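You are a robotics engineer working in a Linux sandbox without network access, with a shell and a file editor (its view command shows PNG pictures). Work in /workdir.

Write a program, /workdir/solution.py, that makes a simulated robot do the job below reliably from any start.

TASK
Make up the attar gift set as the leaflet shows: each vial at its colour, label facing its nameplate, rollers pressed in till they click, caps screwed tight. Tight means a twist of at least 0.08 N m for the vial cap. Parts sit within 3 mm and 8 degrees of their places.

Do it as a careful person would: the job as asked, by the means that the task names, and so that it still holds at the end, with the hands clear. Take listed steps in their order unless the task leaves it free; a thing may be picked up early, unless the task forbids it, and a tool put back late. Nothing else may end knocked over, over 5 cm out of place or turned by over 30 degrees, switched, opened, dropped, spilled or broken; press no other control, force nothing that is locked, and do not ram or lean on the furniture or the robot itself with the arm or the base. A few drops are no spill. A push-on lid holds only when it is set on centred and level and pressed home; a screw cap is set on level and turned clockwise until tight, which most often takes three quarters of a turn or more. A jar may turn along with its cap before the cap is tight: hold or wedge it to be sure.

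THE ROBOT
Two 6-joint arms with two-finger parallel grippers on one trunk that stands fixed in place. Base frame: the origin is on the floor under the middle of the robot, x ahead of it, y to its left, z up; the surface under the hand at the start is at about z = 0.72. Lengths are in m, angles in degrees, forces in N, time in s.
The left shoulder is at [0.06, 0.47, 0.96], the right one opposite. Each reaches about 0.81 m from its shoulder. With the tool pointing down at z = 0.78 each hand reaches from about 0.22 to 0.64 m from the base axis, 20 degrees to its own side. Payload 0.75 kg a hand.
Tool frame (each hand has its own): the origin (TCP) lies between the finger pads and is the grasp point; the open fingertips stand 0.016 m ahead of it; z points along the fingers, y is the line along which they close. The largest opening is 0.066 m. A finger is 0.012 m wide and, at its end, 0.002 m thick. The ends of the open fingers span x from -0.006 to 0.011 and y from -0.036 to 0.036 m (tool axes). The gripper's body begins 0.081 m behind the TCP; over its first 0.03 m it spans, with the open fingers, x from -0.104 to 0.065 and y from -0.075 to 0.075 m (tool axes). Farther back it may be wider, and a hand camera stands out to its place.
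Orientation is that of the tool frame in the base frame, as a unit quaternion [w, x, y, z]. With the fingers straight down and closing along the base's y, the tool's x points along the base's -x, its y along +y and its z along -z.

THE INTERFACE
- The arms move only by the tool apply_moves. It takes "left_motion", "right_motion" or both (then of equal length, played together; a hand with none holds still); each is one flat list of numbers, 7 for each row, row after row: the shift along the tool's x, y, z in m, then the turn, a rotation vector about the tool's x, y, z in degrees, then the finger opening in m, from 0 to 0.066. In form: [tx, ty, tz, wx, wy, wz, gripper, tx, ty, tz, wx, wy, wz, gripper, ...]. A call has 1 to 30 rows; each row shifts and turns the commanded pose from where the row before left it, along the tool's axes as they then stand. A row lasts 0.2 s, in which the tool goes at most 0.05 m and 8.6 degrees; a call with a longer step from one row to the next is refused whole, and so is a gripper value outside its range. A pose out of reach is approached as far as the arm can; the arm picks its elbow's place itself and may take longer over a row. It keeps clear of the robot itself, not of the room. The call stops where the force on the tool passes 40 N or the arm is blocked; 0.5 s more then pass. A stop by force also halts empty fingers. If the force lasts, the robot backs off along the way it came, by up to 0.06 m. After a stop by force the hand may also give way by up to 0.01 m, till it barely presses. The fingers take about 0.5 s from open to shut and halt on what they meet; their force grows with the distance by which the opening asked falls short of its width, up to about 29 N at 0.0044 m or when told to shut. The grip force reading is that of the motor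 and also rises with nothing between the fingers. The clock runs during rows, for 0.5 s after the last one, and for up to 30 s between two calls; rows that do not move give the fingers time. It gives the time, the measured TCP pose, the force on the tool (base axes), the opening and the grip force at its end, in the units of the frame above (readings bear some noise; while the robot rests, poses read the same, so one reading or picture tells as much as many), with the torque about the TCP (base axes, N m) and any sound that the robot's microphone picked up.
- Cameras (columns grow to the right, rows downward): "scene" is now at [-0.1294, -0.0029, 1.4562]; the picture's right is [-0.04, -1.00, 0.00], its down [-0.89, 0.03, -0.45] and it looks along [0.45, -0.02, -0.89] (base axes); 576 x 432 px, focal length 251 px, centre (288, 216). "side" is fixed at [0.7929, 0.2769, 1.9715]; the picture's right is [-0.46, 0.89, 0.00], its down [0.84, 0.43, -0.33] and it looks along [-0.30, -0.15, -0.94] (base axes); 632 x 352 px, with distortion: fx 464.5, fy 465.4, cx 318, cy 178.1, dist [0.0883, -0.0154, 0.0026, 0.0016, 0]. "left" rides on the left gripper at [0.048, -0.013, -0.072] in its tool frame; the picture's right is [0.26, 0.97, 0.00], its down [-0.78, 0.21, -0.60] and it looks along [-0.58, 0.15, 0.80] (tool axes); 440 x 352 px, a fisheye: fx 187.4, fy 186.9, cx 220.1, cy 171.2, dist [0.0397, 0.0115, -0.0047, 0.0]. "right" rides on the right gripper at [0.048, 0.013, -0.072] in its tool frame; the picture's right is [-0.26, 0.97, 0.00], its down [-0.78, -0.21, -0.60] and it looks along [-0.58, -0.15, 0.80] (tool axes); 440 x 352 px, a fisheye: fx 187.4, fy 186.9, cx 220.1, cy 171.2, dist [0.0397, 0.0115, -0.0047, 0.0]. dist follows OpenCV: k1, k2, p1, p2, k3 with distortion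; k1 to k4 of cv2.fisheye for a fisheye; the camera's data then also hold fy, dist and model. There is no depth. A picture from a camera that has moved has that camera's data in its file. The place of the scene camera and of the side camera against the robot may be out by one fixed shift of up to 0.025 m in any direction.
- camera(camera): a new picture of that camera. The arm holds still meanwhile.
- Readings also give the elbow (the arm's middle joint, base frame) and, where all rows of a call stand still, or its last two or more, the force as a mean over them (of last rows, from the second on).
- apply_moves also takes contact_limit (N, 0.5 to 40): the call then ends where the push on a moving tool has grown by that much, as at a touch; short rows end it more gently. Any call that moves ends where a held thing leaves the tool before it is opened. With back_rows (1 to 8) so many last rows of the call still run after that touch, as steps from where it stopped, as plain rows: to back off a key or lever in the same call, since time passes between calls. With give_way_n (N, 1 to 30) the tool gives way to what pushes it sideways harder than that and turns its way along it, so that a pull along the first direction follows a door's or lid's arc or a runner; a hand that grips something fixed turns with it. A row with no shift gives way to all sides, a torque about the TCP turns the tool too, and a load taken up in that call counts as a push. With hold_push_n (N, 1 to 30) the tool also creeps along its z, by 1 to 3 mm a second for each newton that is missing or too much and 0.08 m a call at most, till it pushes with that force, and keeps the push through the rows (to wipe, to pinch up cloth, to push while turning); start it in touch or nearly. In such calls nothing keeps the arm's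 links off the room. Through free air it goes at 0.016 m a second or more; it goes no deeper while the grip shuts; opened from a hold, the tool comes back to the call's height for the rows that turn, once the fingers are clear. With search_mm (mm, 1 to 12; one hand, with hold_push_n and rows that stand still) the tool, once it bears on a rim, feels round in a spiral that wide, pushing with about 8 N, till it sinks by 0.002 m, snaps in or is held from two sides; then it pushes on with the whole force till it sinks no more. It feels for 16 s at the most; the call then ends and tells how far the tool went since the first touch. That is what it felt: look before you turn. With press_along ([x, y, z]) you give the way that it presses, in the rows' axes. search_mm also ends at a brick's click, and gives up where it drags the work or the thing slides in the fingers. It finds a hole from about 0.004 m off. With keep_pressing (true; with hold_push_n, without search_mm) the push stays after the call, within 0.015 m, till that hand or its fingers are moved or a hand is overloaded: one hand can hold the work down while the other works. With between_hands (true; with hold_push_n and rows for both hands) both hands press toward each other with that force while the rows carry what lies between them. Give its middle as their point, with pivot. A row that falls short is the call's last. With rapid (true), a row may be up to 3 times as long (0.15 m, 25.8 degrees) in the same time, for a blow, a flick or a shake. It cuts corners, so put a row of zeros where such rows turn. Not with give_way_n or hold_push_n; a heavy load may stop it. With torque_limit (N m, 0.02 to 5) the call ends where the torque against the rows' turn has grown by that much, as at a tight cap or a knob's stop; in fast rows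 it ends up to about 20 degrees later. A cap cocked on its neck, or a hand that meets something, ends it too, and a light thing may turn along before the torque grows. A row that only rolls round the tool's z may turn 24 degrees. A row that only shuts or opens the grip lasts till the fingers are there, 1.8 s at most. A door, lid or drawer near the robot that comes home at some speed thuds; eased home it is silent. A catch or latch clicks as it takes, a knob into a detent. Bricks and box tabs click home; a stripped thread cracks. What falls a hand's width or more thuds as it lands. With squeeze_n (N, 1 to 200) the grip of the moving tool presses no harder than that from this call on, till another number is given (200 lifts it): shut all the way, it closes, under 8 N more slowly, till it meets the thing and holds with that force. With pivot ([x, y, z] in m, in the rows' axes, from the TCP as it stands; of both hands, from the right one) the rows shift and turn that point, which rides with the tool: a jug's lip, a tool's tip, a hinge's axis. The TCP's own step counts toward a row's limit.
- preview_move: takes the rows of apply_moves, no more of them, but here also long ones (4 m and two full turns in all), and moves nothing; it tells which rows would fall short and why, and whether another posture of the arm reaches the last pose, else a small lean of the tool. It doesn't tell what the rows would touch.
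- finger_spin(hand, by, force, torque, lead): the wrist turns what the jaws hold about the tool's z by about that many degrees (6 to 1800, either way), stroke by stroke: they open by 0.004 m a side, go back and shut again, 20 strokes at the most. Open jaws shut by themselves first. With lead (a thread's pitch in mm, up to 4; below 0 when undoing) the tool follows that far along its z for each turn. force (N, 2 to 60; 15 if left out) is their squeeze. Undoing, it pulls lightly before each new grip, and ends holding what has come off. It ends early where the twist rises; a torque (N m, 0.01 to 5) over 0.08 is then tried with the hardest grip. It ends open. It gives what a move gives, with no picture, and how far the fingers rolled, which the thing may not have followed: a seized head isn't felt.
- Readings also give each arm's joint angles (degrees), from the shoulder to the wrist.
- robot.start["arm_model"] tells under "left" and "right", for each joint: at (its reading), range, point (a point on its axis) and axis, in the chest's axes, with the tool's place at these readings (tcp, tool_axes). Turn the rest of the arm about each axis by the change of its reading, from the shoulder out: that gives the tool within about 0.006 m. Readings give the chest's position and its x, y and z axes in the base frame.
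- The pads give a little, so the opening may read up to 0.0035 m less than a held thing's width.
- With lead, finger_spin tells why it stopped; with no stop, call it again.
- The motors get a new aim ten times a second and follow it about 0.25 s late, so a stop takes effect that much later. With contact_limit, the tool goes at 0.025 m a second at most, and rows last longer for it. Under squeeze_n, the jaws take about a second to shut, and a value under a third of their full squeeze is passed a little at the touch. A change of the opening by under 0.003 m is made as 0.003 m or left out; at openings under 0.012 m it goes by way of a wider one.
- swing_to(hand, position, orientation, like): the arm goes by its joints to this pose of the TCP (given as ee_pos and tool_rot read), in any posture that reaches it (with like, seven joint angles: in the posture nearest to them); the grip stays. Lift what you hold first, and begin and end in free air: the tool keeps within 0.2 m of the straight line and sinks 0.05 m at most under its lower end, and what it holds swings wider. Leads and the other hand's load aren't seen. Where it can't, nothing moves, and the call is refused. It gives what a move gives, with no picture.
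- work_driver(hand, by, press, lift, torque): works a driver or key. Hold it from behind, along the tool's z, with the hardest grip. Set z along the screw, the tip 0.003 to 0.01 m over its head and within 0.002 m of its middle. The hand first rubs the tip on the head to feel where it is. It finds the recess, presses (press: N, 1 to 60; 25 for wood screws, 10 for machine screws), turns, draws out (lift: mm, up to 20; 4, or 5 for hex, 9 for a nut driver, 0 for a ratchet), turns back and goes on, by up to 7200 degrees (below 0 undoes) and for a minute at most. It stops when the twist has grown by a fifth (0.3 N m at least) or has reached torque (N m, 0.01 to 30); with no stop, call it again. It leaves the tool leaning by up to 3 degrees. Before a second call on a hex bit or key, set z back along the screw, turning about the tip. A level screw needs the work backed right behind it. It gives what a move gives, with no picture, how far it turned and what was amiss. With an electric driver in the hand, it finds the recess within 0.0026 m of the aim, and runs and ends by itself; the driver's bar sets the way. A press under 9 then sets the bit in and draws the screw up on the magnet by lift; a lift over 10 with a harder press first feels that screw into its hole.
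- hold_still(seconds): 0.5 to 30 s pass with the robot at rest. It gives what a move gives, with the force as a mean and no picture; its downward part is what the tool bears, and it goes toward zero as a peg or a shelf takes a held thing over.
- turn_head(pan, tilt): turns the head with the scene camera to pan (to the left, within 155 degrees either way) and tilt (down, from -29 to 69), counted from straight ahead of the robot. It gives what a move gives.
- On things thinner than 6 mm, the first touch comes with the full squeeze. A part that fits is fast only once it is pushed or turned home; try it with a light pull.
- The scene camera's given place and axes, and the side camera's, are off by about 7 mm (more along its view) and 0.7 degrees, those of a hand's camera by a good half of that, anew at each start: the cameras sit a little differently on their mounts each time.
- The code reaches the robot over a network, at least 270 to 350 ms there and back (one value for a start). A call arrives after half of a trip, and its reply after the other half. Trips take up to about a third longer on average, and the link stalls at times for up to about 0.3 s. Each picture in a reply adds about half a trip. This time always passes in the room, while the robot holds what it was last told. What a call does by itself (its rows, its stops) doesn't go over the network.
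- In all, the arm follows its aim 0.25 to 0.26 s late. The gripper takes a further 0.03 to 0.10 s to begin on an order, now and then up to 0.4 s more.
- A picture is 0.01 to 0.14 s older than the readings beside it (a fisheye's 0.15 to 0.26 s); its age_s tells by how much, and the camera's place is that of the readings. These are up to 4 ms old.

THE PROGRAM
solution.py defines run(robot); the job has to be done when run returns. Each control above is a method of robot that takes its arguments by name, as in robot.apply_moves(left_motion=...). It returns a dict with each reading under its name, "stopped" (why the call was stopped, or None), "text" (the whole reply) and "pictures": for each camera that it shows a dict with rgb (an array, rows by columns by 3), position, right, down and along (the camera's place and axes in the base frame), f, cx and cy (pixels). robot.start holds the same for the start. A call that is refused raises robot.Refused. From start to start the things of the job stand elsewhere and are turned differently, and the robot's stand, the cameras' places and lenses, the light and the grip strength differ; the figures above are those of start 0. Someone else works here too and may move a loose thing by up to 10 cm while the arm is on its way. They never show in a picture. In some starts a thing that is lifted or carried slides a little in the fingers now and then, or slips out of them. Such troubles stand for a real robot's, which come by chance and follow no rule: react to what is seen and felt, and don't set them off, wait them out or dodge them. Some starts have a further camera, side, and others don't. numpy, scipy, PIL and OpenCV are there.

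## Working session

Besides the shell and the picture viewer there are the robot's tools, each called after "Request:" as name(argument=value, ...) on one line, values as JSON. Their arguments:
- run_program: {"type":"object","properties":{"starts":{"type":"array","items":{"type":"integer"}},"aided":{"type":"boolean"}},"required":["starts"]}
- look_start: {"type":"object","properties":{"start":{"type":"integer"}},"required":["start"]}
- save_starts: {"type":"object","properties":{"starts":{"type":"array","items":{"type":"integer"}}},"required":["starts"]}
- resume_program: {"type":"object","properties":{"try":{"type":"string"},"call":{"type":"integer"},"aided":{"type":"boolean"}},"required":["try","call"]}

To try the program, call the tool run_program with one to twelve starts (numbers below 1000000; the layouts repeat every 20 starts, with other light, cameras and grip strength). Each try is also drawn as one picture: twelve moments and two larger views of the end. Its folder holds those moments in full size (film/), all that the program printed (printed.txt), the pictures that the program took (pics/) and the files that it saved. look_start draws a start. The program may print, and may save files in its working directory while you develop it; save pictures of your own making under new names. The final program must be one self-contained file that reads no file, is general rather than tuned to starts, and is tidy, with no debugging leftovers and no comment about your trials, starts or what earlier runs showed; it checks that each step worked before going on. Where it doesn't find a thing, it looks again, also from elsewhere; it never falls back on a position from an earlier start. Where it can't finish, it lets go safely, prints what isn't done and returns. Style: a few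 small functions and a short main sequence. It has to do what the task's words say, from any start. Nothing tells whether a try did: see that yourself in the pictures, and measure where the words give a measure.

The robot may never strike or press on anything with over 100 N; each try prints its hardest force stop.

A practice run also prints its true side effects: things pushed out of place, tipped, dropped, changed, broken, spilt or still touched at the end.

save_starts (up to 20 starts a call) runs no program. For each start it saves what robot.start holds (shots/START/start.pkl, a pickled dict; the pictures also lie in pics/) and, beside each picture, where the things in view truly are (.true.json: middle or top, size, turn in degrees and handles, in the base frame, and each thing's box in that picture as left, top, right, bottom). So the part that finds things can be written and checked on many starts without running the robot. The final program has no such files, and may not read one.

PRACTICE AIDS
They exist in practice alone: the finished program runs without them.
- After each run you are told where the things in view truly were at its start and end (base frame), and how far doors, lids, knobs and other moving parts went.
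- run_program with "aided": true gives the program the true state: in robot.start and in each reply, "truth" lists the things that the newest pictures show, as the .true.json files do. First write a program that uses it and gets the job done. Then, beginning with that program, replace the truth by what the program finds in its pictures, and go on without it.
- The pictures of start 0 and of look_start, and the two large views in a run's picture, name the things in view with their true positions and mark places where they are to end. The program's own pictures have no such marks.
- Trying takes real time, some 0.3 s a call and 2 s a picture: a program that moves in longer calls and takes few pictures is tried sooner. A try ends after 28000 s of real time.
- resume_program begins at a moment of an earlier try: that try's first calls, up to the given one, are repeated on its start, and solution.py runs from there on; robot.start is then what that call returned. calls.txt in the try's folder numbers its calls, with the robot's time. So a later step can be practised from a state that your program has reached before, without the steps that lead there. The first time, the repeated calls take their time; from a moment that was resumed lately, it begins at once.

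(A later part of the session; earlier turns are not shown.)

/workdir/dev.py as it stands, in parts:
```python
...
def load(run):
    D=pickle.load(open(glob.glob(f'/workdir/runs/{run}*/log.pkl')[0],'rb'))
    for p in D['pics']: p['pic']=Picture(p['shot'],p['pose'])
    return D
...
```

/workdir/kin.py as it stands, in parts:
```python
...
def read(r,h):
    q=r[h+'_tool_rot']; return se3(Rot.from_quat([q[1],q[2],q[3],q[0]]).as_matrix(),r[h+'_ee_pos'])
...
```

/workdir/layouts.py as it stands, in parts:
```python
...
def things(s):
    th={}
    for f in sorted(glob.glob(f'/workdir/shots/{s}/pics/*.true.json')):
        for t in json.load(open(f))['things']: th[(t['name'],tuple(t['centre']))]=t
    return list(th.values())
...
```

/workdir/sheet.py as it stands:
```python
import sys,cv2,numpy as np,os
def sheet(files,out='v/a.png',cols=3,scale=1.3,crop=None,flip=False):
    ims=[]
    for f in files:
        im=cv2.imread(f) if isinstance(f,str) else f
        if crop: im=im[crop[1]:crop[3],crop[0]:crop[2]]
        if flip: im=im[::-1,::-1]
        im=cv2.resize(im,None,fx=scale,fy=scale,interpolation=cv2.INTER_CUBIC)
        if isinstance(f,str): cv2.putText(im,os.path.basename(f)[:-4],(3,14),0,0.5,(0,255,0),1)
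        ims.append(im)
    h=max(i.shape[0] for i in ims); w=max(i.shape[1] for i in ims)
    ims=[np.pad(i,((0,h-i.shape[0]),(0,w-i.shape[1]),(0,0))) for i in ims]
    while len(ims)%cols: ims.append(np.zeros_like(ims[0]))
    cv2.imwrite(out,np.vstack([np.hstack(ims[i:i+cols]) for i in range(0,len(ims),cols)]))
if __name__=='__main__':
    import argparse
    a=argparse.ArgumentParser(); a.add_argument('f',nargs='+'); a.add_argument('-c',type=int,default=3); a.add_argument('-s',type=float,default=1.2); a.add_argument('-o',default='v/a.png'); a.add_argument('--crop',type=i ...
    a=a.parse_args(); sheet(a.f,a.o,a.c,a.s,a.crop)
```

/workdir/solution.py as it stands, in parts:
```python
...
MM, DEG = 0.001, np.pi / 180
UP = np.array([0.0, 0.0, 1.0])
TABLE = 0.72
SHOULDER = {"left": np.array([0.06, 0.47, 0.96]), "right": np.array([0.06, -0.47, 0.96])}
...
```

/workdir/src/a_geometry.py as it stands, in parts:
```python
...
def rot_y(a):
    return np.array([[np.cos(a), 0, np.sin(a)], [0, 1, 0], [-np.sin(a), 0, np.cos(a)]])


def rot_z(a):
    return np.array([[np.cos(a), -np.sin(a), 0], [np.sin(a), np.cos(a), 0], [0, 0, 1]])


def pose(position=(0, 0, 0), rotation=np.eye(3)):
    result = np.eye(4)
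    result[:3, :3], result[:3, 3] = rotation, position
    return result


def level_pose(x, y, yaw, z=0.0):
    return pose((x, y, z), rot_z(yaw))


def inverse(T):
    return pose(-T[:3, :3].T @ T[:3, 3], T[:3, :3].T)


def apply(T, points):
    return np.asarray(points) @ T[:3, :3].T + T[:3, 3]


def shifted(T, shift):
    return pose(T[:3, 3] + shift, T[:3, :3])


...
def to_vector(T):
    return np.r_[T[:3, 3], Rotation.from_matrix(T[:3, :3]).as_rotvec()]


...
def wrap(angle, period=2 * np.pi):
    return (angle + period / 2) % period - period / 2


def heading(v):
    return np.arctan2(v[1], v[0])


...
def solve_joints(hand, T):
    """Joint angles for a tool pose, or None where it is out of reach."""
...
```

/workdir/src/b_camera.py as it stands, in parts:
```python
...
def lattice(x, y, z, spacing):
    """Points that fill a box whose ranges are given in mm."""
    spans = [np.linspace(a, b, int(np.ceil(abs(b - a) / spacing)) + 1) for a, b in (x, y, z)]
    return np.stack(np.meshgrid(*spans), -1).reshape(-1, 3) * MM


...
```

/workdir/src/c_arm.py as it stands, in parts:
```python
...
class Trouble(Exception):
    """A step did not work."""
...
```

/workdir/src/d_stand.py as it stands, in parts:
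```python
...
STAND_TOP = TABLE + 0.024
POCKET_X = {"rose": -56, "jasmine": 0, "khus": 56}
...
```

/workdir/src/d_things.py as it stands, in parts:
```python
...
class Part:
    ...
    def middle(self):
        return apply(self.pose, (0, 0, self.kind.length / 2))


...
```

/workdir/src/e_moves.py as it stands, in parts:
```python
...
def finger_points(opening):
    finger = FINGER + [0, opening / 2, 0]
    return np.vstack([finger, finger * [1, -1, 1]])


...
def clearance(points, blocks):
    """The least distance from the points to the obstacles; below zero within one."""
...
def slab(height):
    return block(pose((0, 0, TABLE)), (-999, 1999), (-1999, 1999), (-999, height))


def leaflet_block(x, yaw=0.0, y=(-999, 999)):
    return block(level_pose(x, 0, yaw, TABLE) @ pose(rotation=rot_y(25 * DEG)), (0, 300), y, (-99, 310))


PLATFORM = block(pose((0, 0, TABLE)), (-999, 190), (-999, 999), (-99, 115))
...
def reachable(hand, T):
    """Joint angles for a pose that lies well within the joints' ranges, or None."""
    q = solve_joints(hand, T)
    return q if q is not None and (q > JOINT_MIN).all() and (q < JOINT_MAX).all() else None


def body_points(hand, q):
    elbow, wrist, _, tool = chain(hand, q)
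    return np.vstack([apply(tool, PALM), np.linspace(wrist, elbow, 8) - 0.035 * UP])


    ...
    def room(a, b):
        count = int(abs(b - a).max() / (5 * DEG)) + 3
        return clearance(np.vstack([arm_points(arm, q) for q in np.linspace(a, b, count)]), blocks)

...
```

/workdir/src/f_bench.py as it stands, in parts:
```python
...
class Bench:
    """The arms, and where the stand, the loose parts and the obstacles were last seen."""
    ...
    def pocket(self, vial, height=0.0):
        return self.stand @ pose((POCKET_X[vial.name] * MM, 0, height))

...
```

View /workdir/v/layouts.png

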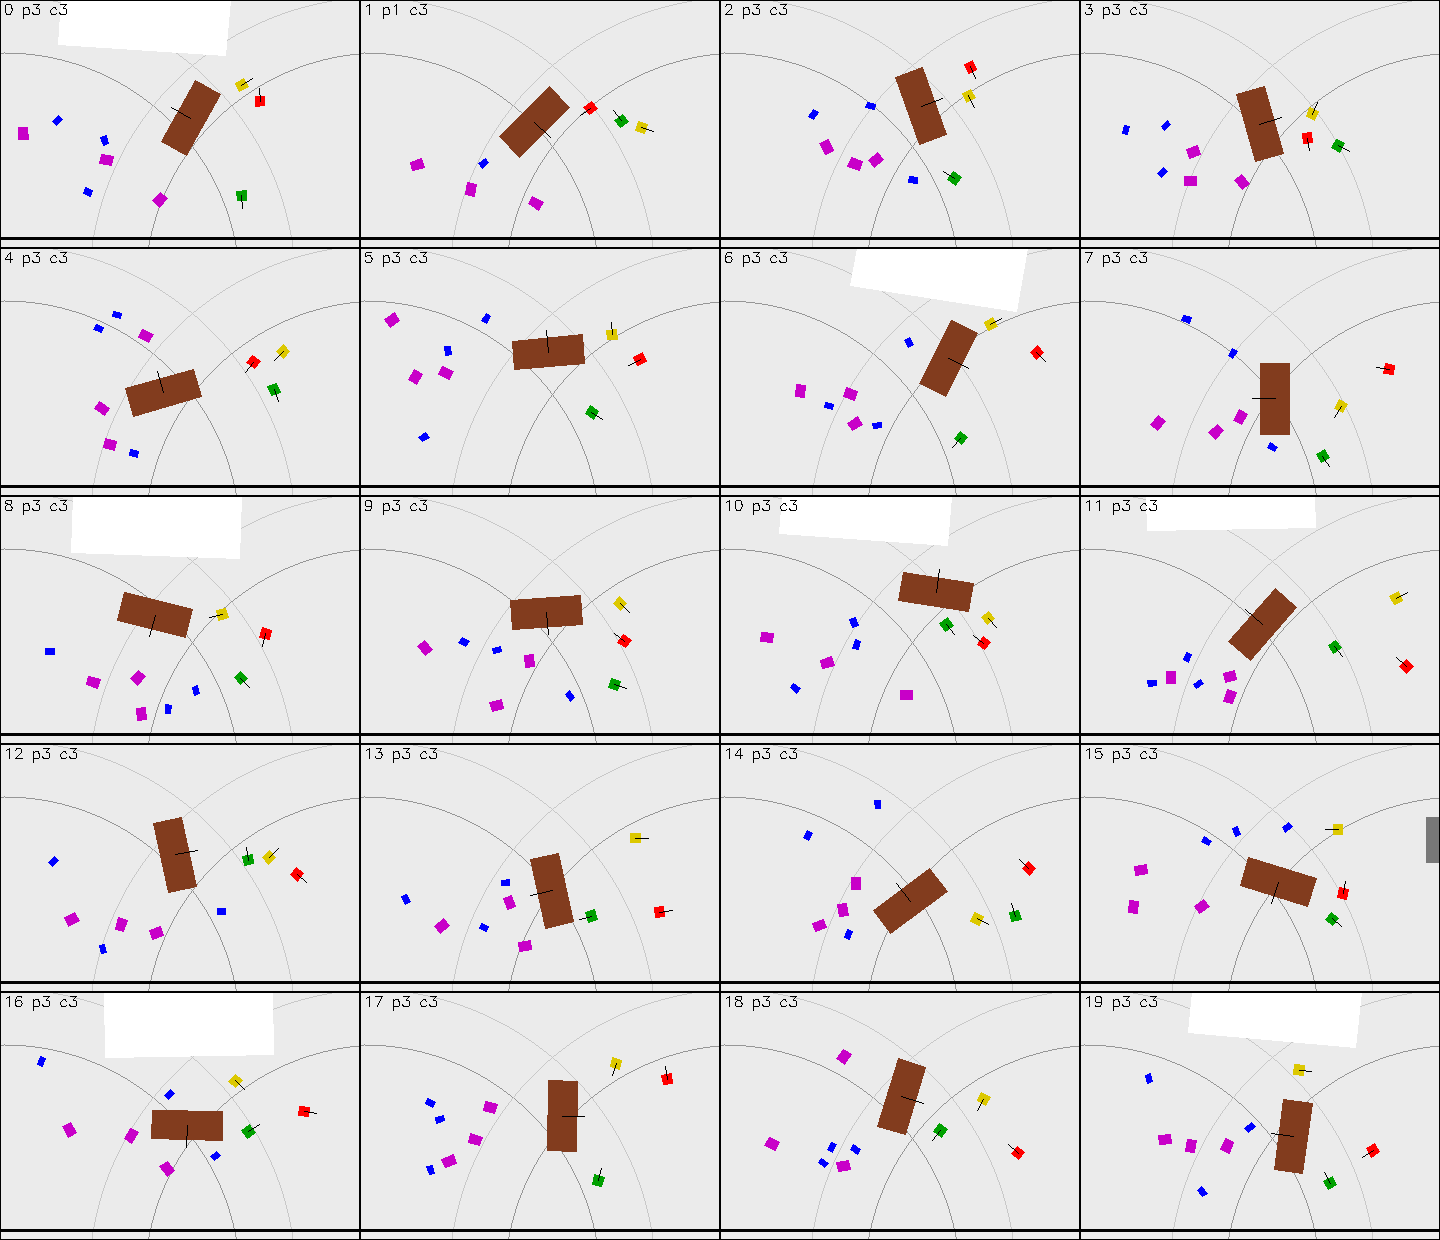

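```bash
cd /workdir && cat > src/g_plan.py <<'EOF'
# ---------------------------------------------------------------- choosing grasps and places
HOVER = 0.045 * UP


@dataclass(eq=False)
class Grasp:
    """The tool's pose in a thing's frame, and the thing's width between the pads."""
    pose: np.ndarray
    width: float
    dislike: float

    @property
    def opening(self):
        return self.width + 0.016


def grasps(point, width, depth, arounds, pitches, best_pitch=0, dislike=0.0):
    """Grasps that have a point so deep behind the fingertips; all in mm and degrees."""
    return [Grasp(pose(np.array(point) * MM, rot_z(around * DEG) @ rot_y(np.pi - pitch * DEG) @ rot_z(flip))
                  @ pose((-2.5 * MM, 0, (depth - 16) * MM)), width * MM, dislike + ((pitch - best_pitch) / 30) ** 2)
            for around in arounds for pitch in pitches for flip in (0, np.pi)]


GRASPS = {vial: grasps((0, 0, 38), 24, 8, (0, 90, 180, 270), (0, 10, 20, 30, 42, 55)) for vial in VIALS}
GRASPS[ROLLER] = grasps((0, 0, 12), 14, 3.8, (0,), (45, 55, 65, 75, 90, 105, 120), 60)
GRASPS[CAP] = grasps((0, 0, 20), 22.4, 7, (0,), (0, 30, 45, 60, 75, 90, 105, 120), 45)
LEANS = (-24, -16, -8, 0, 8, 16, 24)
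STAND_GRASPS = ([grasp for x in (-28, 28) for grasp in grasps((x, 0, -4), 30.5, 7, (90,), LEANS)]
                + [grasp for x in (-56, 0, 56) for y in (-24.3, 24.3)
                   for grasp in grasps((x, y, -4), 23.3, 7, (0,), LEANS, dislike=1.5 + abs(x) / 10)]
                + [grasp for x in (-78.4, 78.4) for grasp in grasps((x, 0, -4), 19.3, 7, (90,), LEANS, dislike=6)])


def beyond(excess, scale):
    return (np.maximum(excess, 0) / scale) ** 2


def strain(arm, T, opening, blocks):
    """How awkward it is to come down to a tool pose; infinite where it cannot be done."""
    q = reachable(arm.hand, T) if abs(T[2, 1]) < 0.1 and T[2, 2] < -0.2 else None
    if q is None or reachable(arm.hand, shifted(T, HOVER)) is None:
        return np.inf
    fingers = clearance(apply(T, finger_points(opening)), blocks)
    body = clearance(body_points(arm.hand, q), blocks + [slab(0)])
    if fingers < 0.002 or body < 0.008:
        return np.inf
    return (beyond(60 - q[2] / DEG, 15) + beyond(28 - q[4] / DEG, 10) + (q[3] / DEG / 130) ** 2
            + beyond(abs(q[5]) / DEG - 140, 15) + beyond(0.009 - fingers, 0.004) + beyond(0.025 - body, 0.012))


def stances(kind, T):
    """The poses that are all the same to a round part."""
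    return [T] if kind in VIALS else [T @ level_pose(0, 0, turn * DEG) for turn in range(0, 360, 15)]


def easiest(arm, poses, grasp, blocks):
    """The least strain of holding a thing in one of some poses, and that pose."""
    return min(((strain(arm, T @ grasp.pose, grasp.opening, blocks), T) for T in poses), key=lambda pair: pair[0])


def holds(bench, kind, T, blocks):
    """The cost and the thing's pose for each arm and grasp that can hold a part at T."""
    found = {(arm, grasp): easiest(arm, stances(kind, T), grasp, blocks) for arm in bench.arms for grasp in GRASPS[kind]}
    return {way: (cost + way[1].dislike / 2, T) for way, (cost, T) in found.items() if cost < np.inf}


def free_spots(bench, blocks):
    spots = np.mgrid[0.27:0.46:0.06, -0.3:0.36:0.06, TABLE + 0.01:1:1].reshape(3, -1).T
    return spots[(spots[:, 0] > bench.front + 0.045) & (clearance(spots[:, None], blocks) > 0.04)]


def resting_poses(kind, spot):
    """The poses in which a part may be put down at a spot."""
    rests = [(kind.rests["lying"], range(0, 360, 30))] * (kind not in VIALS)
    rests += [(kind.rests["upright"], range(0, 360, 30))] * (kind is not ROLLER)
    return [level_pose(*spot[:2], yaw * DEG, TABLE) @ rest for rest, yaws in rests for yaw in yaws]


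@dataclass
class Carry:
    cost: float
    arm: Arm
    grasp: Grasp
    start: np.ndarray
    end: np.ndarray
    final: bool


def plan_carry(bench, part, goal, goal_blocks):
    """The next carry of a part: to its goal if that is easy, else to a place where it can be grasped anew."""
    blocks = bench.blocks(part)
    picks, places = holds(bench, part.kind, part.pose, blocks), holds(bench, part.kind, goal, goal_blocks)
    best = Carry(np.inf, *[None] * 5)
    for way in picks.keys() & places.keys():
        if picks[way][0] + places[way][0] < best.cost:
            best = Carry(picks[way][0] + places[way][0], *way, picks[way][1], places[way][1], True)
    floor = 3 + min([cost for cost, _ in picks.values()], default=np.inf) + min([cost for cost, _ in places.values()], default=np.inf)
    for spot in free_spots(bench, blocks) if best.cost > floor + 1 else []:
        detour = 3 + 2 * np.linalg.norm(spot - goal[:3, 3]) + 2 * np.linalg.norm(spot - part.middle)
        for T in resting_poses(part.kind, spot):
            def cheapest(ways, limit):
                result = limit, None
                for way in sorted(ways, key=lambda way: ways[way][0]):
                    if ways[way][0] < result[0]:
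                        cost = ways[way][0] + way[1].dislike / 2 + strain(way[0], T @ way[1].pose, way[1].opening, blocks)
                        result = (cost, way) if cost < result[0] else result
                return result

            first, way = cheapest(picks, best.cost - detour)
            second, onward = cheapest(places, best.cost - detour - first)
            if way and onward:
                best = Carry(detour + first + second, *way, picks[way][1], T, False)
    if best.arm is None:
        raise Trouble(f"the {part.kind.name} cannot be brought to its place")
    return best


STAND_POINTS = lattice((-88, 88), (-36, 36), (-14, -14), 12)


def stand_dislike(bench, T, blocks):
    """How badly a pose of the stand suits both arms' work at its pockets."""
    pockets = apply(T, [(x * MM, 0, 0) for x in POCKET_X.values()])
    left, right = (np.linalg.norm((pockets - SHOULDER[hand])[:, :2], axis=1) for hand in ("left", "right"))
    reach = beyond(np.minimum(left, right).max() - 0.545, 0.012) + beyond(right - 0.57, 0.04).sum() + beyond(left - 0.6, 0.06).sum()
    points = apply(T, STAND_POINTS)
    return reach + beyond(0.03 - clearance(points, blocks), 0.01) + beyond(bench.front + 0.025 - points[:, 0].min(), 0.008)


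def plan_stand(bench):
    """A carry that brings the stand where the arms can work on it, or None if it is best left where it is."""
    blocks, now = bench.blocks(bench), bench.stand
    picks = {(arm, grasp): grasp.dislike + strain(arm, now @ grasp.pose, grasp.opening, blocks)
             for arm in bench.arms for grasp in STAND_GRASPS}
    picks = sorted([(cost, way) for way, cost in picks.items() if cost < np.inf], key=lambda pick: pick[0])
    goals = [level_pose(x, y, heading(now[:, 0]) + turn * DEG, STAND_TOP) for x in np.arange(0.28, 0.47, 0.015)
             for y in np.arange(-0.15, 0.16, 0.015) for turn in range(-90, 91, 15)]
    goals = [(stand_dislike(bench, T, blocks) + np.linalg.norm(to_vector(inverse(now) @ T) * [8, 8, 0, 0, 0, 1]), T)
             for T in goals if clearance(apply(T, STAND_POINTS), blocks) > 0.008]
    best = Carry(stand_dislike(bench, now, blocks) - 2, *[None] * 5)
    for dislike, T in sorted(goals, key=lambda goal: goal[0])[:400]:
        for cost, (arm, grasp) in picks:
            if dislike + cost < best.cost:
                total = dislike + cost + strain(arm, T @ grasp.pose, grasp.opening, blocks)
                best = Carry(total, arm, grasp, now, T, True) if total < best.cost else best
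    return best if best.arm else None
EOF
cat > t17.py <<'EOF'
exec(open('dev.py').read())
import time
from layouts import things
class Rb: start=pickle.load(open('shots/0/start.pkl','rb'))
def bench_of(s):
    B=Bench(Rb);B.room=[PLATFORM,leaflet_block(.66)];B.front=.27 if s in(2,5,15) else .22
    for t in things(s):
        c=np.array(t['centre']);y=t['yaw']*DEG
        if 'stand' in t['name']: B.stand=level_pose(*c[:2],y,STAND_TOP)
        elif t['name']=='leaflet' and c[1]>-.25: B.room[1]=leaflet_block(c[0]-.1,y+np.pi/2)
        elif 'attar vial' in t['name']: B.parts.append(Part([v for v in VIALS if v.name in t['name']][0],level_pose(*c[:2],y,TABLE)))
        elif t['name'] in('roller plug','vial cap'):
            k=ROLLER if 'roller' in t['name'] else CAP;B.parts.append(Part(k,level_pose(*c[:2],y+np.pi,TABLE)@k.rests['lying']))
    return B
def desc(c):
    g=c.grasp.pose;return '%s%s p%d c%.1f'%(c.arm.hand[0],'' if c.final else '*',round(np.arccos(np.clip(-g[2,2],-1,1))/DEG),c.cost)
if __name__=='__main__':
  for s in map(int,sys.argv[1:]):
    B=bench_of(s);t0=time.time();c=plan_stand(B);out=[]
    d0=stand_dislike(B,B.stand,B.blocks(B))
    if c: B.stand=c.end;out.append('stand %s at %s move %s'%(desc(c),(c.grasp.pose[:2,3]*1e3).round(),(np.r_[c.end[:2,3]-c.start[:2,3],0]*1e3+[0,0,wrap(heading(c.end[:,0])-heading(c.start[:,0]))/DEG]).round()))
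    print(s,'dislike %.1f -> %.1f'%(d0,stand_dislike(B,B.stand,B.blocks(B))),out,'%.1fs'%(time.time()-t0),[round(np.linalg.norm((B.pocket(v)[:3,3]-SHOULDER[h])[:2]),2).item() for h in SHOULDER for v in VIALS]);out=[];t0=time.time()
    for level,h in((0,VIAL_FOOT),(ROLLER,NECK_TOP-.005),(CAP,NECK_TOP-.005)):
        for v in VIALS:
            k=level or v;P=[p for p in B.parts if p.kind is k]
            if not P: continue
            p=P[0];o=[]
            for _ in range(3):
                try: c=plan_carry(B,p,B.pocket(v,h),B.blocks(p,v))
                except Trouble as e: o.append('FAIL');break
                o.append(desc(c));p.pose=c.end
                if c.final: break
            B.parts.remove(p);B.built[v].append(p);out.append(k.name[:3]+' '+'>'.join(o))
    print('    ',' | '.join(out),'%.1fs'%(time.time()-t0),flush=True)
EOF
(timeout 560 python t17.py 0 1 2 3 4 5 6 7 8 9 > v/r1.txt 2>&1 &  timeout 560 python t17.py 10 11 12 13 14 15 16 17 18 19 > v/r2.txt 2>&1; wait); cat v/r1.txt v/r2.txt
```

```text
0 dislike 88.6 -> 0.1 ['stand r p24 c2.3 at [-28.   1.] move [-145.  -48.   30.]'] 1.7s [0.61, 0.59, 0.56, 0.54, 0.51, 0.48]
     ros r p0 c0.0 | jas r p20 c0.5 | khu r p0 c0.0 | rol l p55 c0.4 | rol l p75 c1.1 | rol l p55 c0.8 | cap r* p75 c6.3>r p45 c0.4 | cap l p45 c0.6 | cap l p60 c0.8 2.3s
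1 dislike 94.3 -> 0.3 ['stand l p0 c1.9 at [-28.   2.] move [-120.  -59.  -45.]'] 1.2s [0.52, 0.57, 0.62, 0.59, 0.54, 0.5]
     ros r p10 c0.2 | jas r p0 c0.0 | khu r p0 c0.0 | rol l p65 c0.4 | cap FAIL | cap l p60 c1.3 | cap l p45 c2.3 1.0s
/workdir/src/g_plan.py:110: RuntimeWarning: invalid value encountered in scalar subtract
  second, onward = cheapest(places, best.cost - detour - first)
2 dislike 160.9 -> 4.8 ['stand r p24 c8.6 at [ -1. -24.] move [-115.   -7.   75.]'] 1.0s [0.65, 0.6, 0.56, 0.52, 0.56, 0.6]
     ros r p20 c1.3 | jas r p10 c1.1 | khu r p10 c0.4 | rol r p75 c1.0 | rol l* p105 c6.9>l p55 c0.4 | rol l p75 c0.7 | cap l* p75 c5.2>l p45 c0.6 | cap l p45 c0.4 | cap l p60 c1.9 1.9s
3 dislike 62.8 -> 0.4 ['stand l p16 c2.1 at [-28.   0.] move [-130.  -90.   30.]'] 1.1s [0.62, 0.6, 0.58, 0.44, 0.5, 0.55]
     ros r p0 c0.0 | jas r p10 c0.1 | khu r p0 c0.0 | rol l* p90 c5.8>l p45 c0.8 | rol l p65 c0.4 | rol l p55 c0.3 | cap l p45 c1.9 | cap l p60 c1.2 | cap l p60 c0.6 2.0s
4 dislike 25.8 -> 0.1 ['stand l p0 c0.9 at [28. -3.] move [-78. -71.  15.]'] 1.6s [0.6, 0.55, 0.49, 0.52, 0.55, 0.58]
     ros r p0 c0.0 | jas r p0 c0.0 | khu r p10 c0.1 | rol FAIL | rol l p75 c1.2 | rol FAIL | cap FAIL | cap l p60 c0.8 | cap l p45 c0.4 1.4s
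5 dislike 98.9 -> 1.7 ['stand l p24 c4.8 at [28.  1.] move [-179.   21.    0.]'] 1.5s [0.57, 0.52, 0.47, 0.53, 0.57, 0.62]
     ros r p0 c0.0 | jas r p10 c0.4 | khu r p20 c0.5 | rol l* p90 c5.2>l p55 c0.3 | rol l p65 c0.7 | rol l p75 c0.6 | cap l p45 c0.6 | cap l* p75 c6.2>l p45 c0.4 | cap l* p90 c6.6>l p45 c0.3 3.7s
6 dislike 40.7 -> 0.0 ['stand r p8 c1.5 at [-28.   1.] move [-164.   61.   15.]'] 1.3s [0.54, 0.57, 0.61, 0.5, 0.52, 0.54]
     ros r p0 c0.0 | jas r p20 c0.5 | khu r p0 c0.0 | rol l p75 c0.9 | rol l p65 c0.4 | rol r p55 c1.0 | cap l p75 c5.2 | cap l p45 c0.4 | cap l p60 c0.5 1.4s
7 dislike 31.6 -> 1.7 ['stand r p8 c2.4 at [28. -1.] move [-18. -67.   0.]'] 1.2s [0.66, 0.63, 0.61, 0.55, 0.51, 0.48]
     ros r p0 c0.0 | jas r p0 c0.0 | khu r p10 c0.7 | rol l* p105 c6.3>r p55 c0.3 | rol FAIL | rol l p65 c0.7 | cap l p60 c0.7 | cap l p75 c1.6 | cap l* p90 c6.4>l p45 c0.4 2.7s
8 dislike 53.7 -> 0.8 ['stand l p8 c2.4 at [-28.   1.] move [ -97. -122.   30.]'] 1.1s [0.54, 0.6, 0.65, 0.58, 0.55, 0.51]
     ros r p10 c0.1 | jas r p10 c0.1 | khu r p0 c0.0 | rol l p65 c1.2 | rol l p55 c0.6 | rol r* p90 c5.5>r p55 c0.2 | cap l* p75 c5.5>l p45 c0.3 | cap l p60 c0.6 | cap l p45 c3.1 2.7s
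9 dislike 61.1 -> 2.5 ['stand l p16 c4.6 at [-28.  -0.] move [-149.  -28.   45.]'] 1.0s [0.51, 0.56, 0.61, 0.55, 0.53, 0.53]
     ros r p0 c0.0 | jas r p0 c0.0 | khu r p0 c0.0 | rol l p65 c0.3 | rol l p55 c0.3 | rol r* p90 c5.9>r p65 c0.4 | cap l* p105 c7.8>l p45 c0.3 | cap FAIL | cap l p60 c0.7 3.7s
/workdir/src/g_plan.py:110: RuntimeWarning: invalid value encountered in scalar subtract
  second, onward = cheapest(places, best.cost - detour - first)
10 dislike 139.1 -> 0.3 ['stand r p16 c2.6 at [-28.   5.] move [-185.   30.    0.]'] 1.3s [0.62, 0.58, 0.54, 0.48, 0.53, 0.58]
     ros r p0 c0.0 | jas r p0 c0.0 | khu r p10 c0.2 | rol l* p90 c6.0>l p45 c0.8 | rol l p65 c1.2 | rol l p75 c0.6 | cap l p45 c3.1 | cap l p60 c1.8 | cap l p45 c0.6 2.2s
11 dislike 64.9 -> 0.0 ['stand l p8 c1.4 at [28. -4.] move [-119.  -38.   15.]'] 1.4s [0.61, 0.56, 0.51, 0.54, 0.53, 0.53]
     ros r p0 c0.0 | jas r p0 c0.0 | khu r p0 c0.0 | rol l* p90 c4.9>l p55 c0.4 | rol l p65 c0.4 | rol l p75 c3.4 | cap l* p90 c7.1>l p45 c0.3 | cap l* p90 c6.2>l p45 c0.3 | cap l p60 c0.5 3.2s
12 dislike 100.0 -> 0.9 ['stand l p16 c2.6 at [-28.   0.] move [-163.  -27.   15.]'] 1.1s [0.53, 0.53, 0.54, 0.51, 0.56, 0.61]
     ros r p0 c0.0 | jas r p0 c0.0 | khu r p20 c0.5 | rol l* p105 c6.5>l p55 c0.5 | rol r* p90 c4.7>r p55 c0.4 | rol l p65 c0.3 | cap l* p90 c7.0>l p45 c0.6 | cap l* p75 c5.4>l p45 c0.3 | cap l p60 c0.5 4.3s
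13 dislike 34.4 -> 1.1 ['stand l p8 c1.8 at [28.  1.] move [-73.  -0.  15.]'] 1.1s [0.55, 0.55, 0.55, 0.6, 0.55, 0.5]
     ros r p10 c0.5 | jas r p0 c0.0 | khu r p0 c0.0 | rol l p75 c2.0 | rol l p65 c1.6 | rol l p55 c3.2 | cap l p60 c0.6 | cap FAIL | cap l* p60 c5.9>l p45 c1.9 2.2s
14 dislike 4.7 -> 0.0 ['stand l p0 c0.4 at [28.  2.] move [-47.  -4.   0.]'] 1.4s [0.6, 0.55, 0.49, 0.53, 0.55, 0.57]
     ros r p0 c0.0 | jas r p0 c0.0 | khu r p10 c0.1 | rol l p65 c0.5 | rol FAIL | rol l* p90 c4.9>l p65 c0.2 | cap l* p75 c5.0>l p45 c0.6 | cap l p60 c0.7 | cap l p60 c1.7 2.9s
15 dislike 17.4 -> 0.1 ['stand r p8 c1.0 at [28. -4.] move [-95.   1.  15.]'] 1.4s [0.51, 0.56, 0.61, 0.58, 0.53, 0.49]
     ros r p10 c0.4 | jas r p10 c0.2 | khu r p0 c0.0 | rol FAIL | rol l p65 c1.9 | rol FAIL | cap l p75 c4.0 | cap l p60 c4.8 | cap l p45 c2.1 1.3s
16 dislike 28.2 -> 0.6 ['stand l p8 c2.2 at [-28.   1.] move [-152.  -87.    0.]'] 1.0s [0.54, 0.59, 0.64, 0.51, 0.46, 0.41]
     ros r p0 c0.0 | jas r p20 c1.2 | khu r p0 c0.0 | rol r p55 c0.3 | rol FAIL | rol l* p105 c6.8>r p55 c0.4 | cap l* p90 c6.7>l p45 c0.5 | cap l p75 c3.9 | cap l p45 c2.7 2.8s
17 dislike 73.1 -> 0.1 ['stand r p8 c1.4 at [-28.   1.] move [-130.   -4.  -15.]'] 1.5s [0.53, 0.57, 0.61, 0.51, 0.52, 0.54]
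     ros r p0 c0.0 | jas r p20 c1.0 | khu r p0 c0.0 | rol l p65 c0.4 | rol l p55 c0.3 | rol l p65 c1.7 | cap l p75 c1.6 | cap l p60 c0.6 | cap l p45 c0.3 1.5s
18 dislike 166.9 -> 0.1 ['stand l p24 c3.4 at [-28.   6.] move [-193.  -11.  -45.]'] 1.2s [0.47, 0.53, 0.58, 0.59, 0.55, 0.52]
     ros r p10 c0.2 | jas r p0 c0.0 | khu r p0 c0.0 | rol l p55 c0.2 | rol l* p75 c4.6>l p55 c0.3 | rol l p55 c0.8 | cap l* p90 c5.9>l p45 c0.3 | cap l* p120 c10.3>l p45 c0.3 | cap l p60 c1.0 4.1s
19 dislike 11.2 -> 0.1 ['stand r p0 c0.7 at [28. -3.] move [-78.  23.   0.]'] 1.3s [0.61, 0.57, 0.54, 0.55, 0.52, 0.5]
     ros r p0 c0.0 | jas r* p42 c6.2>r p0 c0.0 | khu r p0 c0.0 | rol l p65 c0.5 | rol l p65 c1.8 | rol l* p90 c5.3>l p55 c0.5 | cap l p75 c1.5 | cap l p60 c0.6 | cap l p60 c0.9 2.6s
```

```bash
cd /workdir && python - <<'EOF'
import re
s=open('src/g_plan.py').read()
s=s.replace('''def grasps(point, width, depth, arounds, pitches, best_pitch=0, dislike=0.0):
    """Grasps that have a point so deep behind the fingertips; all in mm and degrees."""
    return [Grasp(pose(np.array(point) * MM, rot_z(around * DEG) @ rot_y(np.pi - pitch * DEG) @ rot_z(flip))
                  @ pose((-2.5 * MM, 0, (depth - 16) * MM)), width * MM, dislike + ((pitch - best_pitch) / 30) ** 2)
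            for around in arounds for pitch in pitches for flip in (0, np.pi)]
''','''def grasps(point, width, depth, pitches, best_pitch=0, arounds=(0,), rolls=(0, 180), dislike=0.0):
    """Grasps that have a point so deep behind the fingertips; all in mm and degrees."""
    return [Grasp(pose(np.array(point) * MM, rot_z(around * DEG) @ rot_y(np.pi - pitch * DEG) @ rot_z(roll * DEG))
                  @ pose((-2.5 * MM, 0, (depth - 16) * MM)), width * MM, dislike + ((pitch - best_pitch) / 30) ** 2)
            for around in arounds for pitch in pitches for roll in rolls]
''')
a=s.index('GRASPS = {');b=s.index('def beyond')
s=s[:a]+'''GRASPS = {vial: grasps((0, 0, 38), 24, 8, (0, 10, 20, 30, 42, 55), arounds=(0, 90, 180, 270)) for vial in VIALS}
GRASPS[ROLLER] = (grasps((0, 0, 12), 14, 3.8, (45, 55, 65, 75, 90, 105, 120), 60)
                  + grasps((0, 0, 10.2), 20.5, 3.8, (90,), 90, rolls=(90, 270), dislike=5))
GRASPS[CAP] = (grasps((0, 0, 20), 22.4, 7, (0, 30, 45, 60, 75, 90, 105, 120), 45)
               + grasps((0, 0, 15), 30, 8.5, (90,), 90, rolls=(90, 270), dislike=6))
LEANS = (-24, -16, -8, 0, 8, 16, 24)
STAND_GRASPS = ([grasp for x in (-28, 28) for grasp in grasps((x, 0, -4), 30.5, 7, LEANS, arounds=(90,))]
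                + [grasp for x in (-56, 0, 56) for y in (-24.3, 24.3)
                   for grasp in grasps((x, y, -4), 23.3, 7, LEANS, dislike=3 + abs(x) / 10)])


'''+s[b:]
a=s.index('def resting_poses');b=s.index('STAND_POINTS')
s=s[:a]+'''def resting_poses(kind, spot):
    """The poses in which a part may be put down at a spot."""
    rests = [kind.rests["lying"]] * (kind not in VIALS) + [kind.rests["upright"]] * (kind is not ROLLER)
    return [level_pose(*spot[:2], yaw * DEG, TABLE) @ rest for rest in rests for yaw in range(0, 360, 30)]


@dataclass
class Carry:
    cost: float
    arm: Arm = None
    grasp: Grasp = None
    start: np.ndarray = None
    end: np.ndarray = None
    final: bool = False


def cheapest(ways, T, blocks, limit):
    """Of the given holds, the one that costs least if it has to hold the part at T as well."""
    best = limit, None
    for (arm, grasp), (cost, _) in sorted(ways.items(), key=lambda item: item[1][0]):
        if cost < best[0]:
            cost += grasp.dislike / 2 + strain(arm, T @ grasp.pose, grasp.opening, blocks)
            best = (cost, (arm, grasp)) if cost < best[0] else best
    return best


def plan_carry(bench, part, goal, goal_blocks):
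    """The next carry of a part: to its goal if that is easy, else to a place where it can be grasped anew."""
    blocks, best = bench.blocks(part), Carry(100)
    picks, places = holds(bench, part.kind, part.pose, blocks), holds(bench, part.kind, goal, goal_blocks)
    for way in picks:
        if way in places and picks[way][0] + places[way][0] < best.cost:
            best = Carry(picks[way][0] + places[way][0], *way, picks[way][1], places[way][1], True)
    for spot in free_spots(bench, blocks):
        detour = 3 + 2 * np.linalg.norm(spot - goal[:3, 3]) + 2 * np.linalg.norm(spot - part.middle)
        for T in resting_poses(part.kind, spot):
            first, way = cheapest(picks, T, blocks, best.cost - detour)
            second, onward = cheapest(places, T, blocks, best.cost - detour - first)
            if way and onward:
                best = Carry(detour + first + second, *way, picks[way][1], T)
    if best.arm is None:
        raise Trouble(f"the {part.kind.name} cannot be brought to its place")
    return best


'''+s[b:]
s=s.replace("Carry(stand_dislike(bench, now, blocks) - 2, *[None] * 5)","Carry(stand_dislike(bench, now, blocks) - 2)")
open('src/g_plan.py','w').write(s)
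s=open('t17.py').read()
s=s.replace("o.append('FAIL')","o.append('FAIL %s %d'%(p.middle.round(2),heading(p.pose[:,2])/DEG))").replace("'%s%s p%d c%.1f'%(c.arm.hand[0],'' if c.final else '*',","'%s%s p%d c%.1f'%(c.arm.hand[0],'' if c.final else '*E' if abs(g[2,1])>.5 else '*',")
open('t17.py','w').write(s)
EOF
(timeout 560 python t17.py 0 1 2 3 4 5 6 7 8 9 > v/r1.txt 2>&1 &  timeout 560 python t17.py 10 11 12 13 14 15 16 17 18 19 > v/r2.txt 2>&1; wait); cat v/r1.txt v/r2.txt | grep -o 'FAIL[^|]*\|[a-z]* [lr]\*E[^|]*\|^[0-9]* dislike [^[]*\|Trace.*' | tr '\n' ';' | sed 's/;\([0-9]* dis\)/\n\1/g'
```

```text
0 dislike 88.6 -> 0.1 
1 dislike 94.3 -> 0.3 ;cap l*E p90 c11.6>l p60 c0.5 
2 dislike 160.9 -> 4.8 
3 dislike 62.8 -> 0.4 
4 dislike 25.8 -> 0.1 ;rol l*E p90 c9.2>l p55 c0.3 ;rol l*E p90 c8.9>l p65 c0.2 ;cap l*E p90 c10.4>l p45 c0.7 
5 dislike 98.9 -> 1.7 
6 dislike 40.7 -> 0.0 
7 dislike 31.6 -> 1.7 ;rol l*E p90 c9.2>l p55 c0.4 
8 dislike 53.7 -> 0.8 
9 dislike 61.1 -> 2.5 ;cap l*E p90 c9.8>l p45 c0.3 
10 dislike 139.1 -> 0.3 
11 dislike 64.9 -> 0.0 
12 dislike 100.0 -> 0.9 
13 dislike 34.4 -> 1.1 ;cap l*E p90 c11.4>l p45 c0.9 
14 dislike 4.7 -> 0.0 ;FAIL [0.63 0.09 0.73] -176 
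15 dislike 17.4 -> 0.1 ;rol r*E p90 c9.4>r p55 c0.4 ;rol l*E p90 c9.4>r p55 c0.5 
16 dislike 28.2 -> 0.6 ;FAIL [0.61 0.38 0.73] -22 
17 dislike 73.1 -> 0.1 
18 dislike 166.9 -> 0.1 
19 dislike 11.2 -> 0.1 ;
```

```bash
cd /workdir && cat > t18.py <<'EOF'
exec(open('t17.py').read().split("if __name__")[0])
B=bench_of(14);p=[p for p in B.parts if p.kind is ROLLER and p.middle[0]>.6][0];print(p.pose,[t for t in things(14) if t['name']=='leaflet'])
bl=B.blocks(p)
for g in GRASPS[ROLLER][:6]:
    T=p.pose@g.pose;q=solve_joints('left',T)
    print(T[:3,2],None if q is None else (q/DEG,solve_joints('left',shifted(T,HOVER))/DEG,clearance(apply(T,finger_points(g.opening)),bl),clearance(body_points('left',q),bl+[slab(0)])))
EOF
python t18.py
```

```text
[[-0.    0.07 -1.    0.64]
 [-0.   -1.   -0.07  0.09]
 [-1.    0.    0.    0.73]
 [ 0.    0.    0.    1.  ]] []
[ 0.71  0.05 -0.71] (array([-43.51,  70.32,  45.26,  50.38,  42.61, 100.69]), array([-43.51,  64.38,  48.28,  48.06,  44.51, 103.9 ]), np.float64(0.026349890589338537), np.float64(-0.002404520189781101))
[ 0.71  0.05 -0.71] (array([-43.25,  70.54,  44.03,  49.5 ,  43.07, -77.96]), array([-43.25,  64.66,  46.97,  47.23,  45.02, -74.8 ]), np.float64(0.026349890589338648), np.float64(0.019515790027002045))
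[ 0.57  0.04 -0.82] (array([-41.51,  74.1 ,  32.42,  31.38,  51.81, 119.51]), array([-41.51,  68.38,  35.23,  30.25,  54.31, 121.38]), np.float64(0.025761177076455505), np.float64(0.022259080056347635))
[ 0.57  0.04 -0.82] (array([-41.23,  75.22,  29.56,  30.58,  53.16, -59.06]), array([-41.23,  69.44,  32.52,  29.57,  55.61, -57.32]), np.float64(0.02576117707645567), np.float64(0.036847466680036745))
[ 0.42  0.03 -0.91] None
[ 0.42  0.03 -0.91] None
```

```bash
cd /workdir && python -c "
import pickle
s=pickle.load(open('shots/0/start.pkl','rb'))
for h in ('left','right'):
    m=s['arm_model'][h]; print([ (j['range'],j['at']) for j in (m['joints'] if 'joints' in m else m)])
"
```

```text
Traceback (most recent call last):
  File "<string>", line 5, in <module>
    m=s['arm_model'][h]; print([ (j['range'],j['at']) for j in (m['joints'] if 'joints' in m else m)])
                                  ~^^^^^^^^^
TypeError: string indices must be integers, not 'str'
```

```bash
cd /workdir && python -c "
import pickle
s=pickle.load(open('shots/0/start.pkl','rb'))
print(str(s['arm_model']['left'])[:1500])
"
```

```text
{'at': [18.43, 6.36, 0.01, 93.46, 0.04, 81.13, 18.34], 'range': [[-175.0, 175.0], [-104.0, 70.0], [0.0, 0.0], [2.0, 178.0], [-175.0, 175.0], [-105.0, 126.0], [-175.0, 175.0]], 'point': [[0.06, 0.47, -0.048], [0.06, 0.47, 0.0], [0.06, 0.47, 0.0], [0.1477, 0.4408, 0.2916], [0.3346, 0.3785, 0.2575], [0.4281, 0.3474, 0.2404], [0.4265, 0.3478, 0.1357]], 'axis': [[0.0, 0.0, -1.0], [0.3161, 0.9487, 0.0], [0.0, 0.0, 0.0], [0.3161, 0.9487, 0.0], [-0.9348, 0.3115, 0.1705], [0.316, 0.9488, -0.0007], [0.0159, -0.0046, 0.9999]], 'slides': [False, False, False, False, False, False, False], 'tcp': [0.425, 0.3483, 0.0407], 'tool_axes': [[-0.9999, 0.0005, 0.0151], [0.0006, 1.0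, 0.0046], [-0.0151, 0.0046, -0.9999]]}
```

```bash
cd /workdir && cat > t18.py <<'EOF'
exec(open('t17.py').read().split("if __name__")[0])
B=bench_of(14);p=[p for p in B.parts if p.kind is ROLLER and p.middle[0]>.6][0]
bl=B.blocks(p)
for skew in (0,-10,-20,-38):
  for g in grasps((0,0,12),14,3.8,(35,40,45,55)):
    T=pose(p.middle,rot_z(skew*DEG))@pose(-p.middle)@p.pose@g.pose;q=solve_joints('left',T)
    print(skew,T[:3,2],None if q is None else (q/DEG,round(clearance(body_points('left',q),bl+[slab(0)]),3)))
EOF
python t18.py
```

```text
0 [ 0.82  0.06 -0.57] (array([-45.29,  70.34,  51.43,  71.62,  40.86,  80.04]), np.float64(-0.027))
0 [ 0.82  0.06 -0.57] (array([-45.06,  70.18,  50.86,  70.86,  40.92, -98.81]), np.float64(0.002))
0 [ 0.76  0.05 -0.64] (array([-44.43,  69.98,  48.92,  61.05,  40.92,  90.27]), np.float64(-0.015))
0 [ 0.76  0.05 -0.64] (array([-44.19,  70.  ,  48.05,  60.2 ,  41.15, -88.44]), np.float64(0.011))
0 [ 0.71  0.05 -0.71] (array([-43.51,  70.32,  45.26,  50.38,  42.61, 100.69]), np.float64(-0.002))
0 [ 0.71  0.05 -0.71] (array([-43.25,  70.54,  44.03,  49.5 ,  43.07, -77.96]), np.float64(0.02))
0 [ 0.57  0.04 -0.82] (array([-41.51,  74.1 ,  32.42,  31.38,  51.81, 119.51]), np.float64(0.022))
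0 [ 0.57  0.04 -0.82] (array([-41.23,  75.22,  29.56,  30.58,  53.16, -59.06]), np.float64(0.037))
-10 [ 0.81 -0.09 -0.57] (array([-42.93,  65.76,  61.58,  83.19,  29.71,  74.51]), np.float64(-0.027))
-10 [ 0.81 -0.09 -0.57] (array([ -42.75,   65.6 ,   60.95,   81.89,   29.67, -103.87]), np.float64(0.002))
-10 [ 0.76 -0.08 -0.64] (array([-42.23,  65.4 ,  58.9 ,  68.01,  29.23,  89.61]), np.float64(-0.015))
-10 [ 0.76 -0.08 -0.64] (array([-42.03,  65.4 ,  58.  ,  66.55,  29.42, -88.58]), np.float64(0.011))
-10 [ 0.7  -0.07 -0.71] (array([-41.48,  65.66,  55.2 ,  52.8 ,  31.02, 104.79]), np.float64(-0.002))
-10 [ 0.7  -0.07 -0.71] (array([-41.27,  65.85,  54.01,  51.41,  31.49, -73.47]), np.float64(0.02))
-10 [ 0.57 -0.06 -0.82] (array([-39.87,  68.63,  43.76,  29.03,  41.2 , 128.53]), np.float64(0.022))
-10 [ 0.57 -0.06 -0.82] (array([-39.64,  69.39,  41.59,  28.15,  42.34, -50.18]), np.float64(0.037))
-20 [ 0.79 -0.23 -0.57] (array([-40.05,  62.93,  68.01,  99.68,  19.8 ,  65.37]), np.float64(-0.027))
-20 [ 0.79 -0.23 -0.57] (array([ -39.93,   62.78,   67.33,   97.49,   19.58, -112.23]), np.float64(0.002))
-20 [ 0.74 -0.21 -0.64] (array([-39.57,  62.58,  65.15,  75.6 ,  18.43,  89.48]), np.float64(-0.015))
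-20 [ 0.74 -0.21 -0.64] (array([-39.43,  62.59,  64.22,  72.93,  18.58, -87.61]), np.float64(0.011))
-20 [ 0.68 -0.19 -0.71] (array([-39.05,  62.84,  61.34,  51.58,  20.69, 113.55]), np.float64(-0.002))
-20 [ 0.68 -0.19 -0.71] (array([-38.9 ,  63.02,  60.12,  49.39,  21.25, -64.02]), np.float64(0.02))
-20 [ 0.55 -0.16 -0.82] (array([-37.94,  65.63,  50.05,  22.89,  33.44, 142.33]), np.float64(0.022))
-20 [ 0.55 -0.16 -0.82] (array([-37.79,  66.31,  48.01,  21.99,  34.64, -36.51]), np.float64(0.037))
-38 [ 0.68 -0.46 -0.57] (array([-34.04,  61.06,  72.36, 179.8 ,   8.41,   0.18]), np.float64(-0.027))
-38 [ 0.68 -0.46 -0.57] (array([ -34.04,   60.91,   71.63,  179.77,    7.54, -179.8 ]), np.float64(0.002))
-38 [ 0.64 -0.43 -0.64] (array([-34.04,  60.71,  69.36, 159.52,   0.08,  20.46]), np.float64(-0.015))
-38 [ 0.64 -0.43 -0.64] (array([-34.04,  60.72,  68.39,   1.75,   0.89,  -1.78]), np.float64(0.011))
-38 [ 0.59 -0.4  -0.71] (array([-34.03,  60.97,  65.43,   0.16,   8.6 , 179.81]), np.float64(-0.002))
-38 [ 0.59 -0.4  -0.71] (array([-34.03,  61.16,  64.19,   0.15,   9.66,  -0.17]), np.float64(0.02))
-38 [ 0.48 -0.32 -0.82] (array([-34.03,  63.71,  54.09,   0.04,  27.2 , 179.94]), np.float64(0.022))
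-38 [ 0.48 -0.32 -0.82] (array([-34.03,  64.37,  52.09,   0.04,  28.54,  -0.06]), np.float64(0.037))
```

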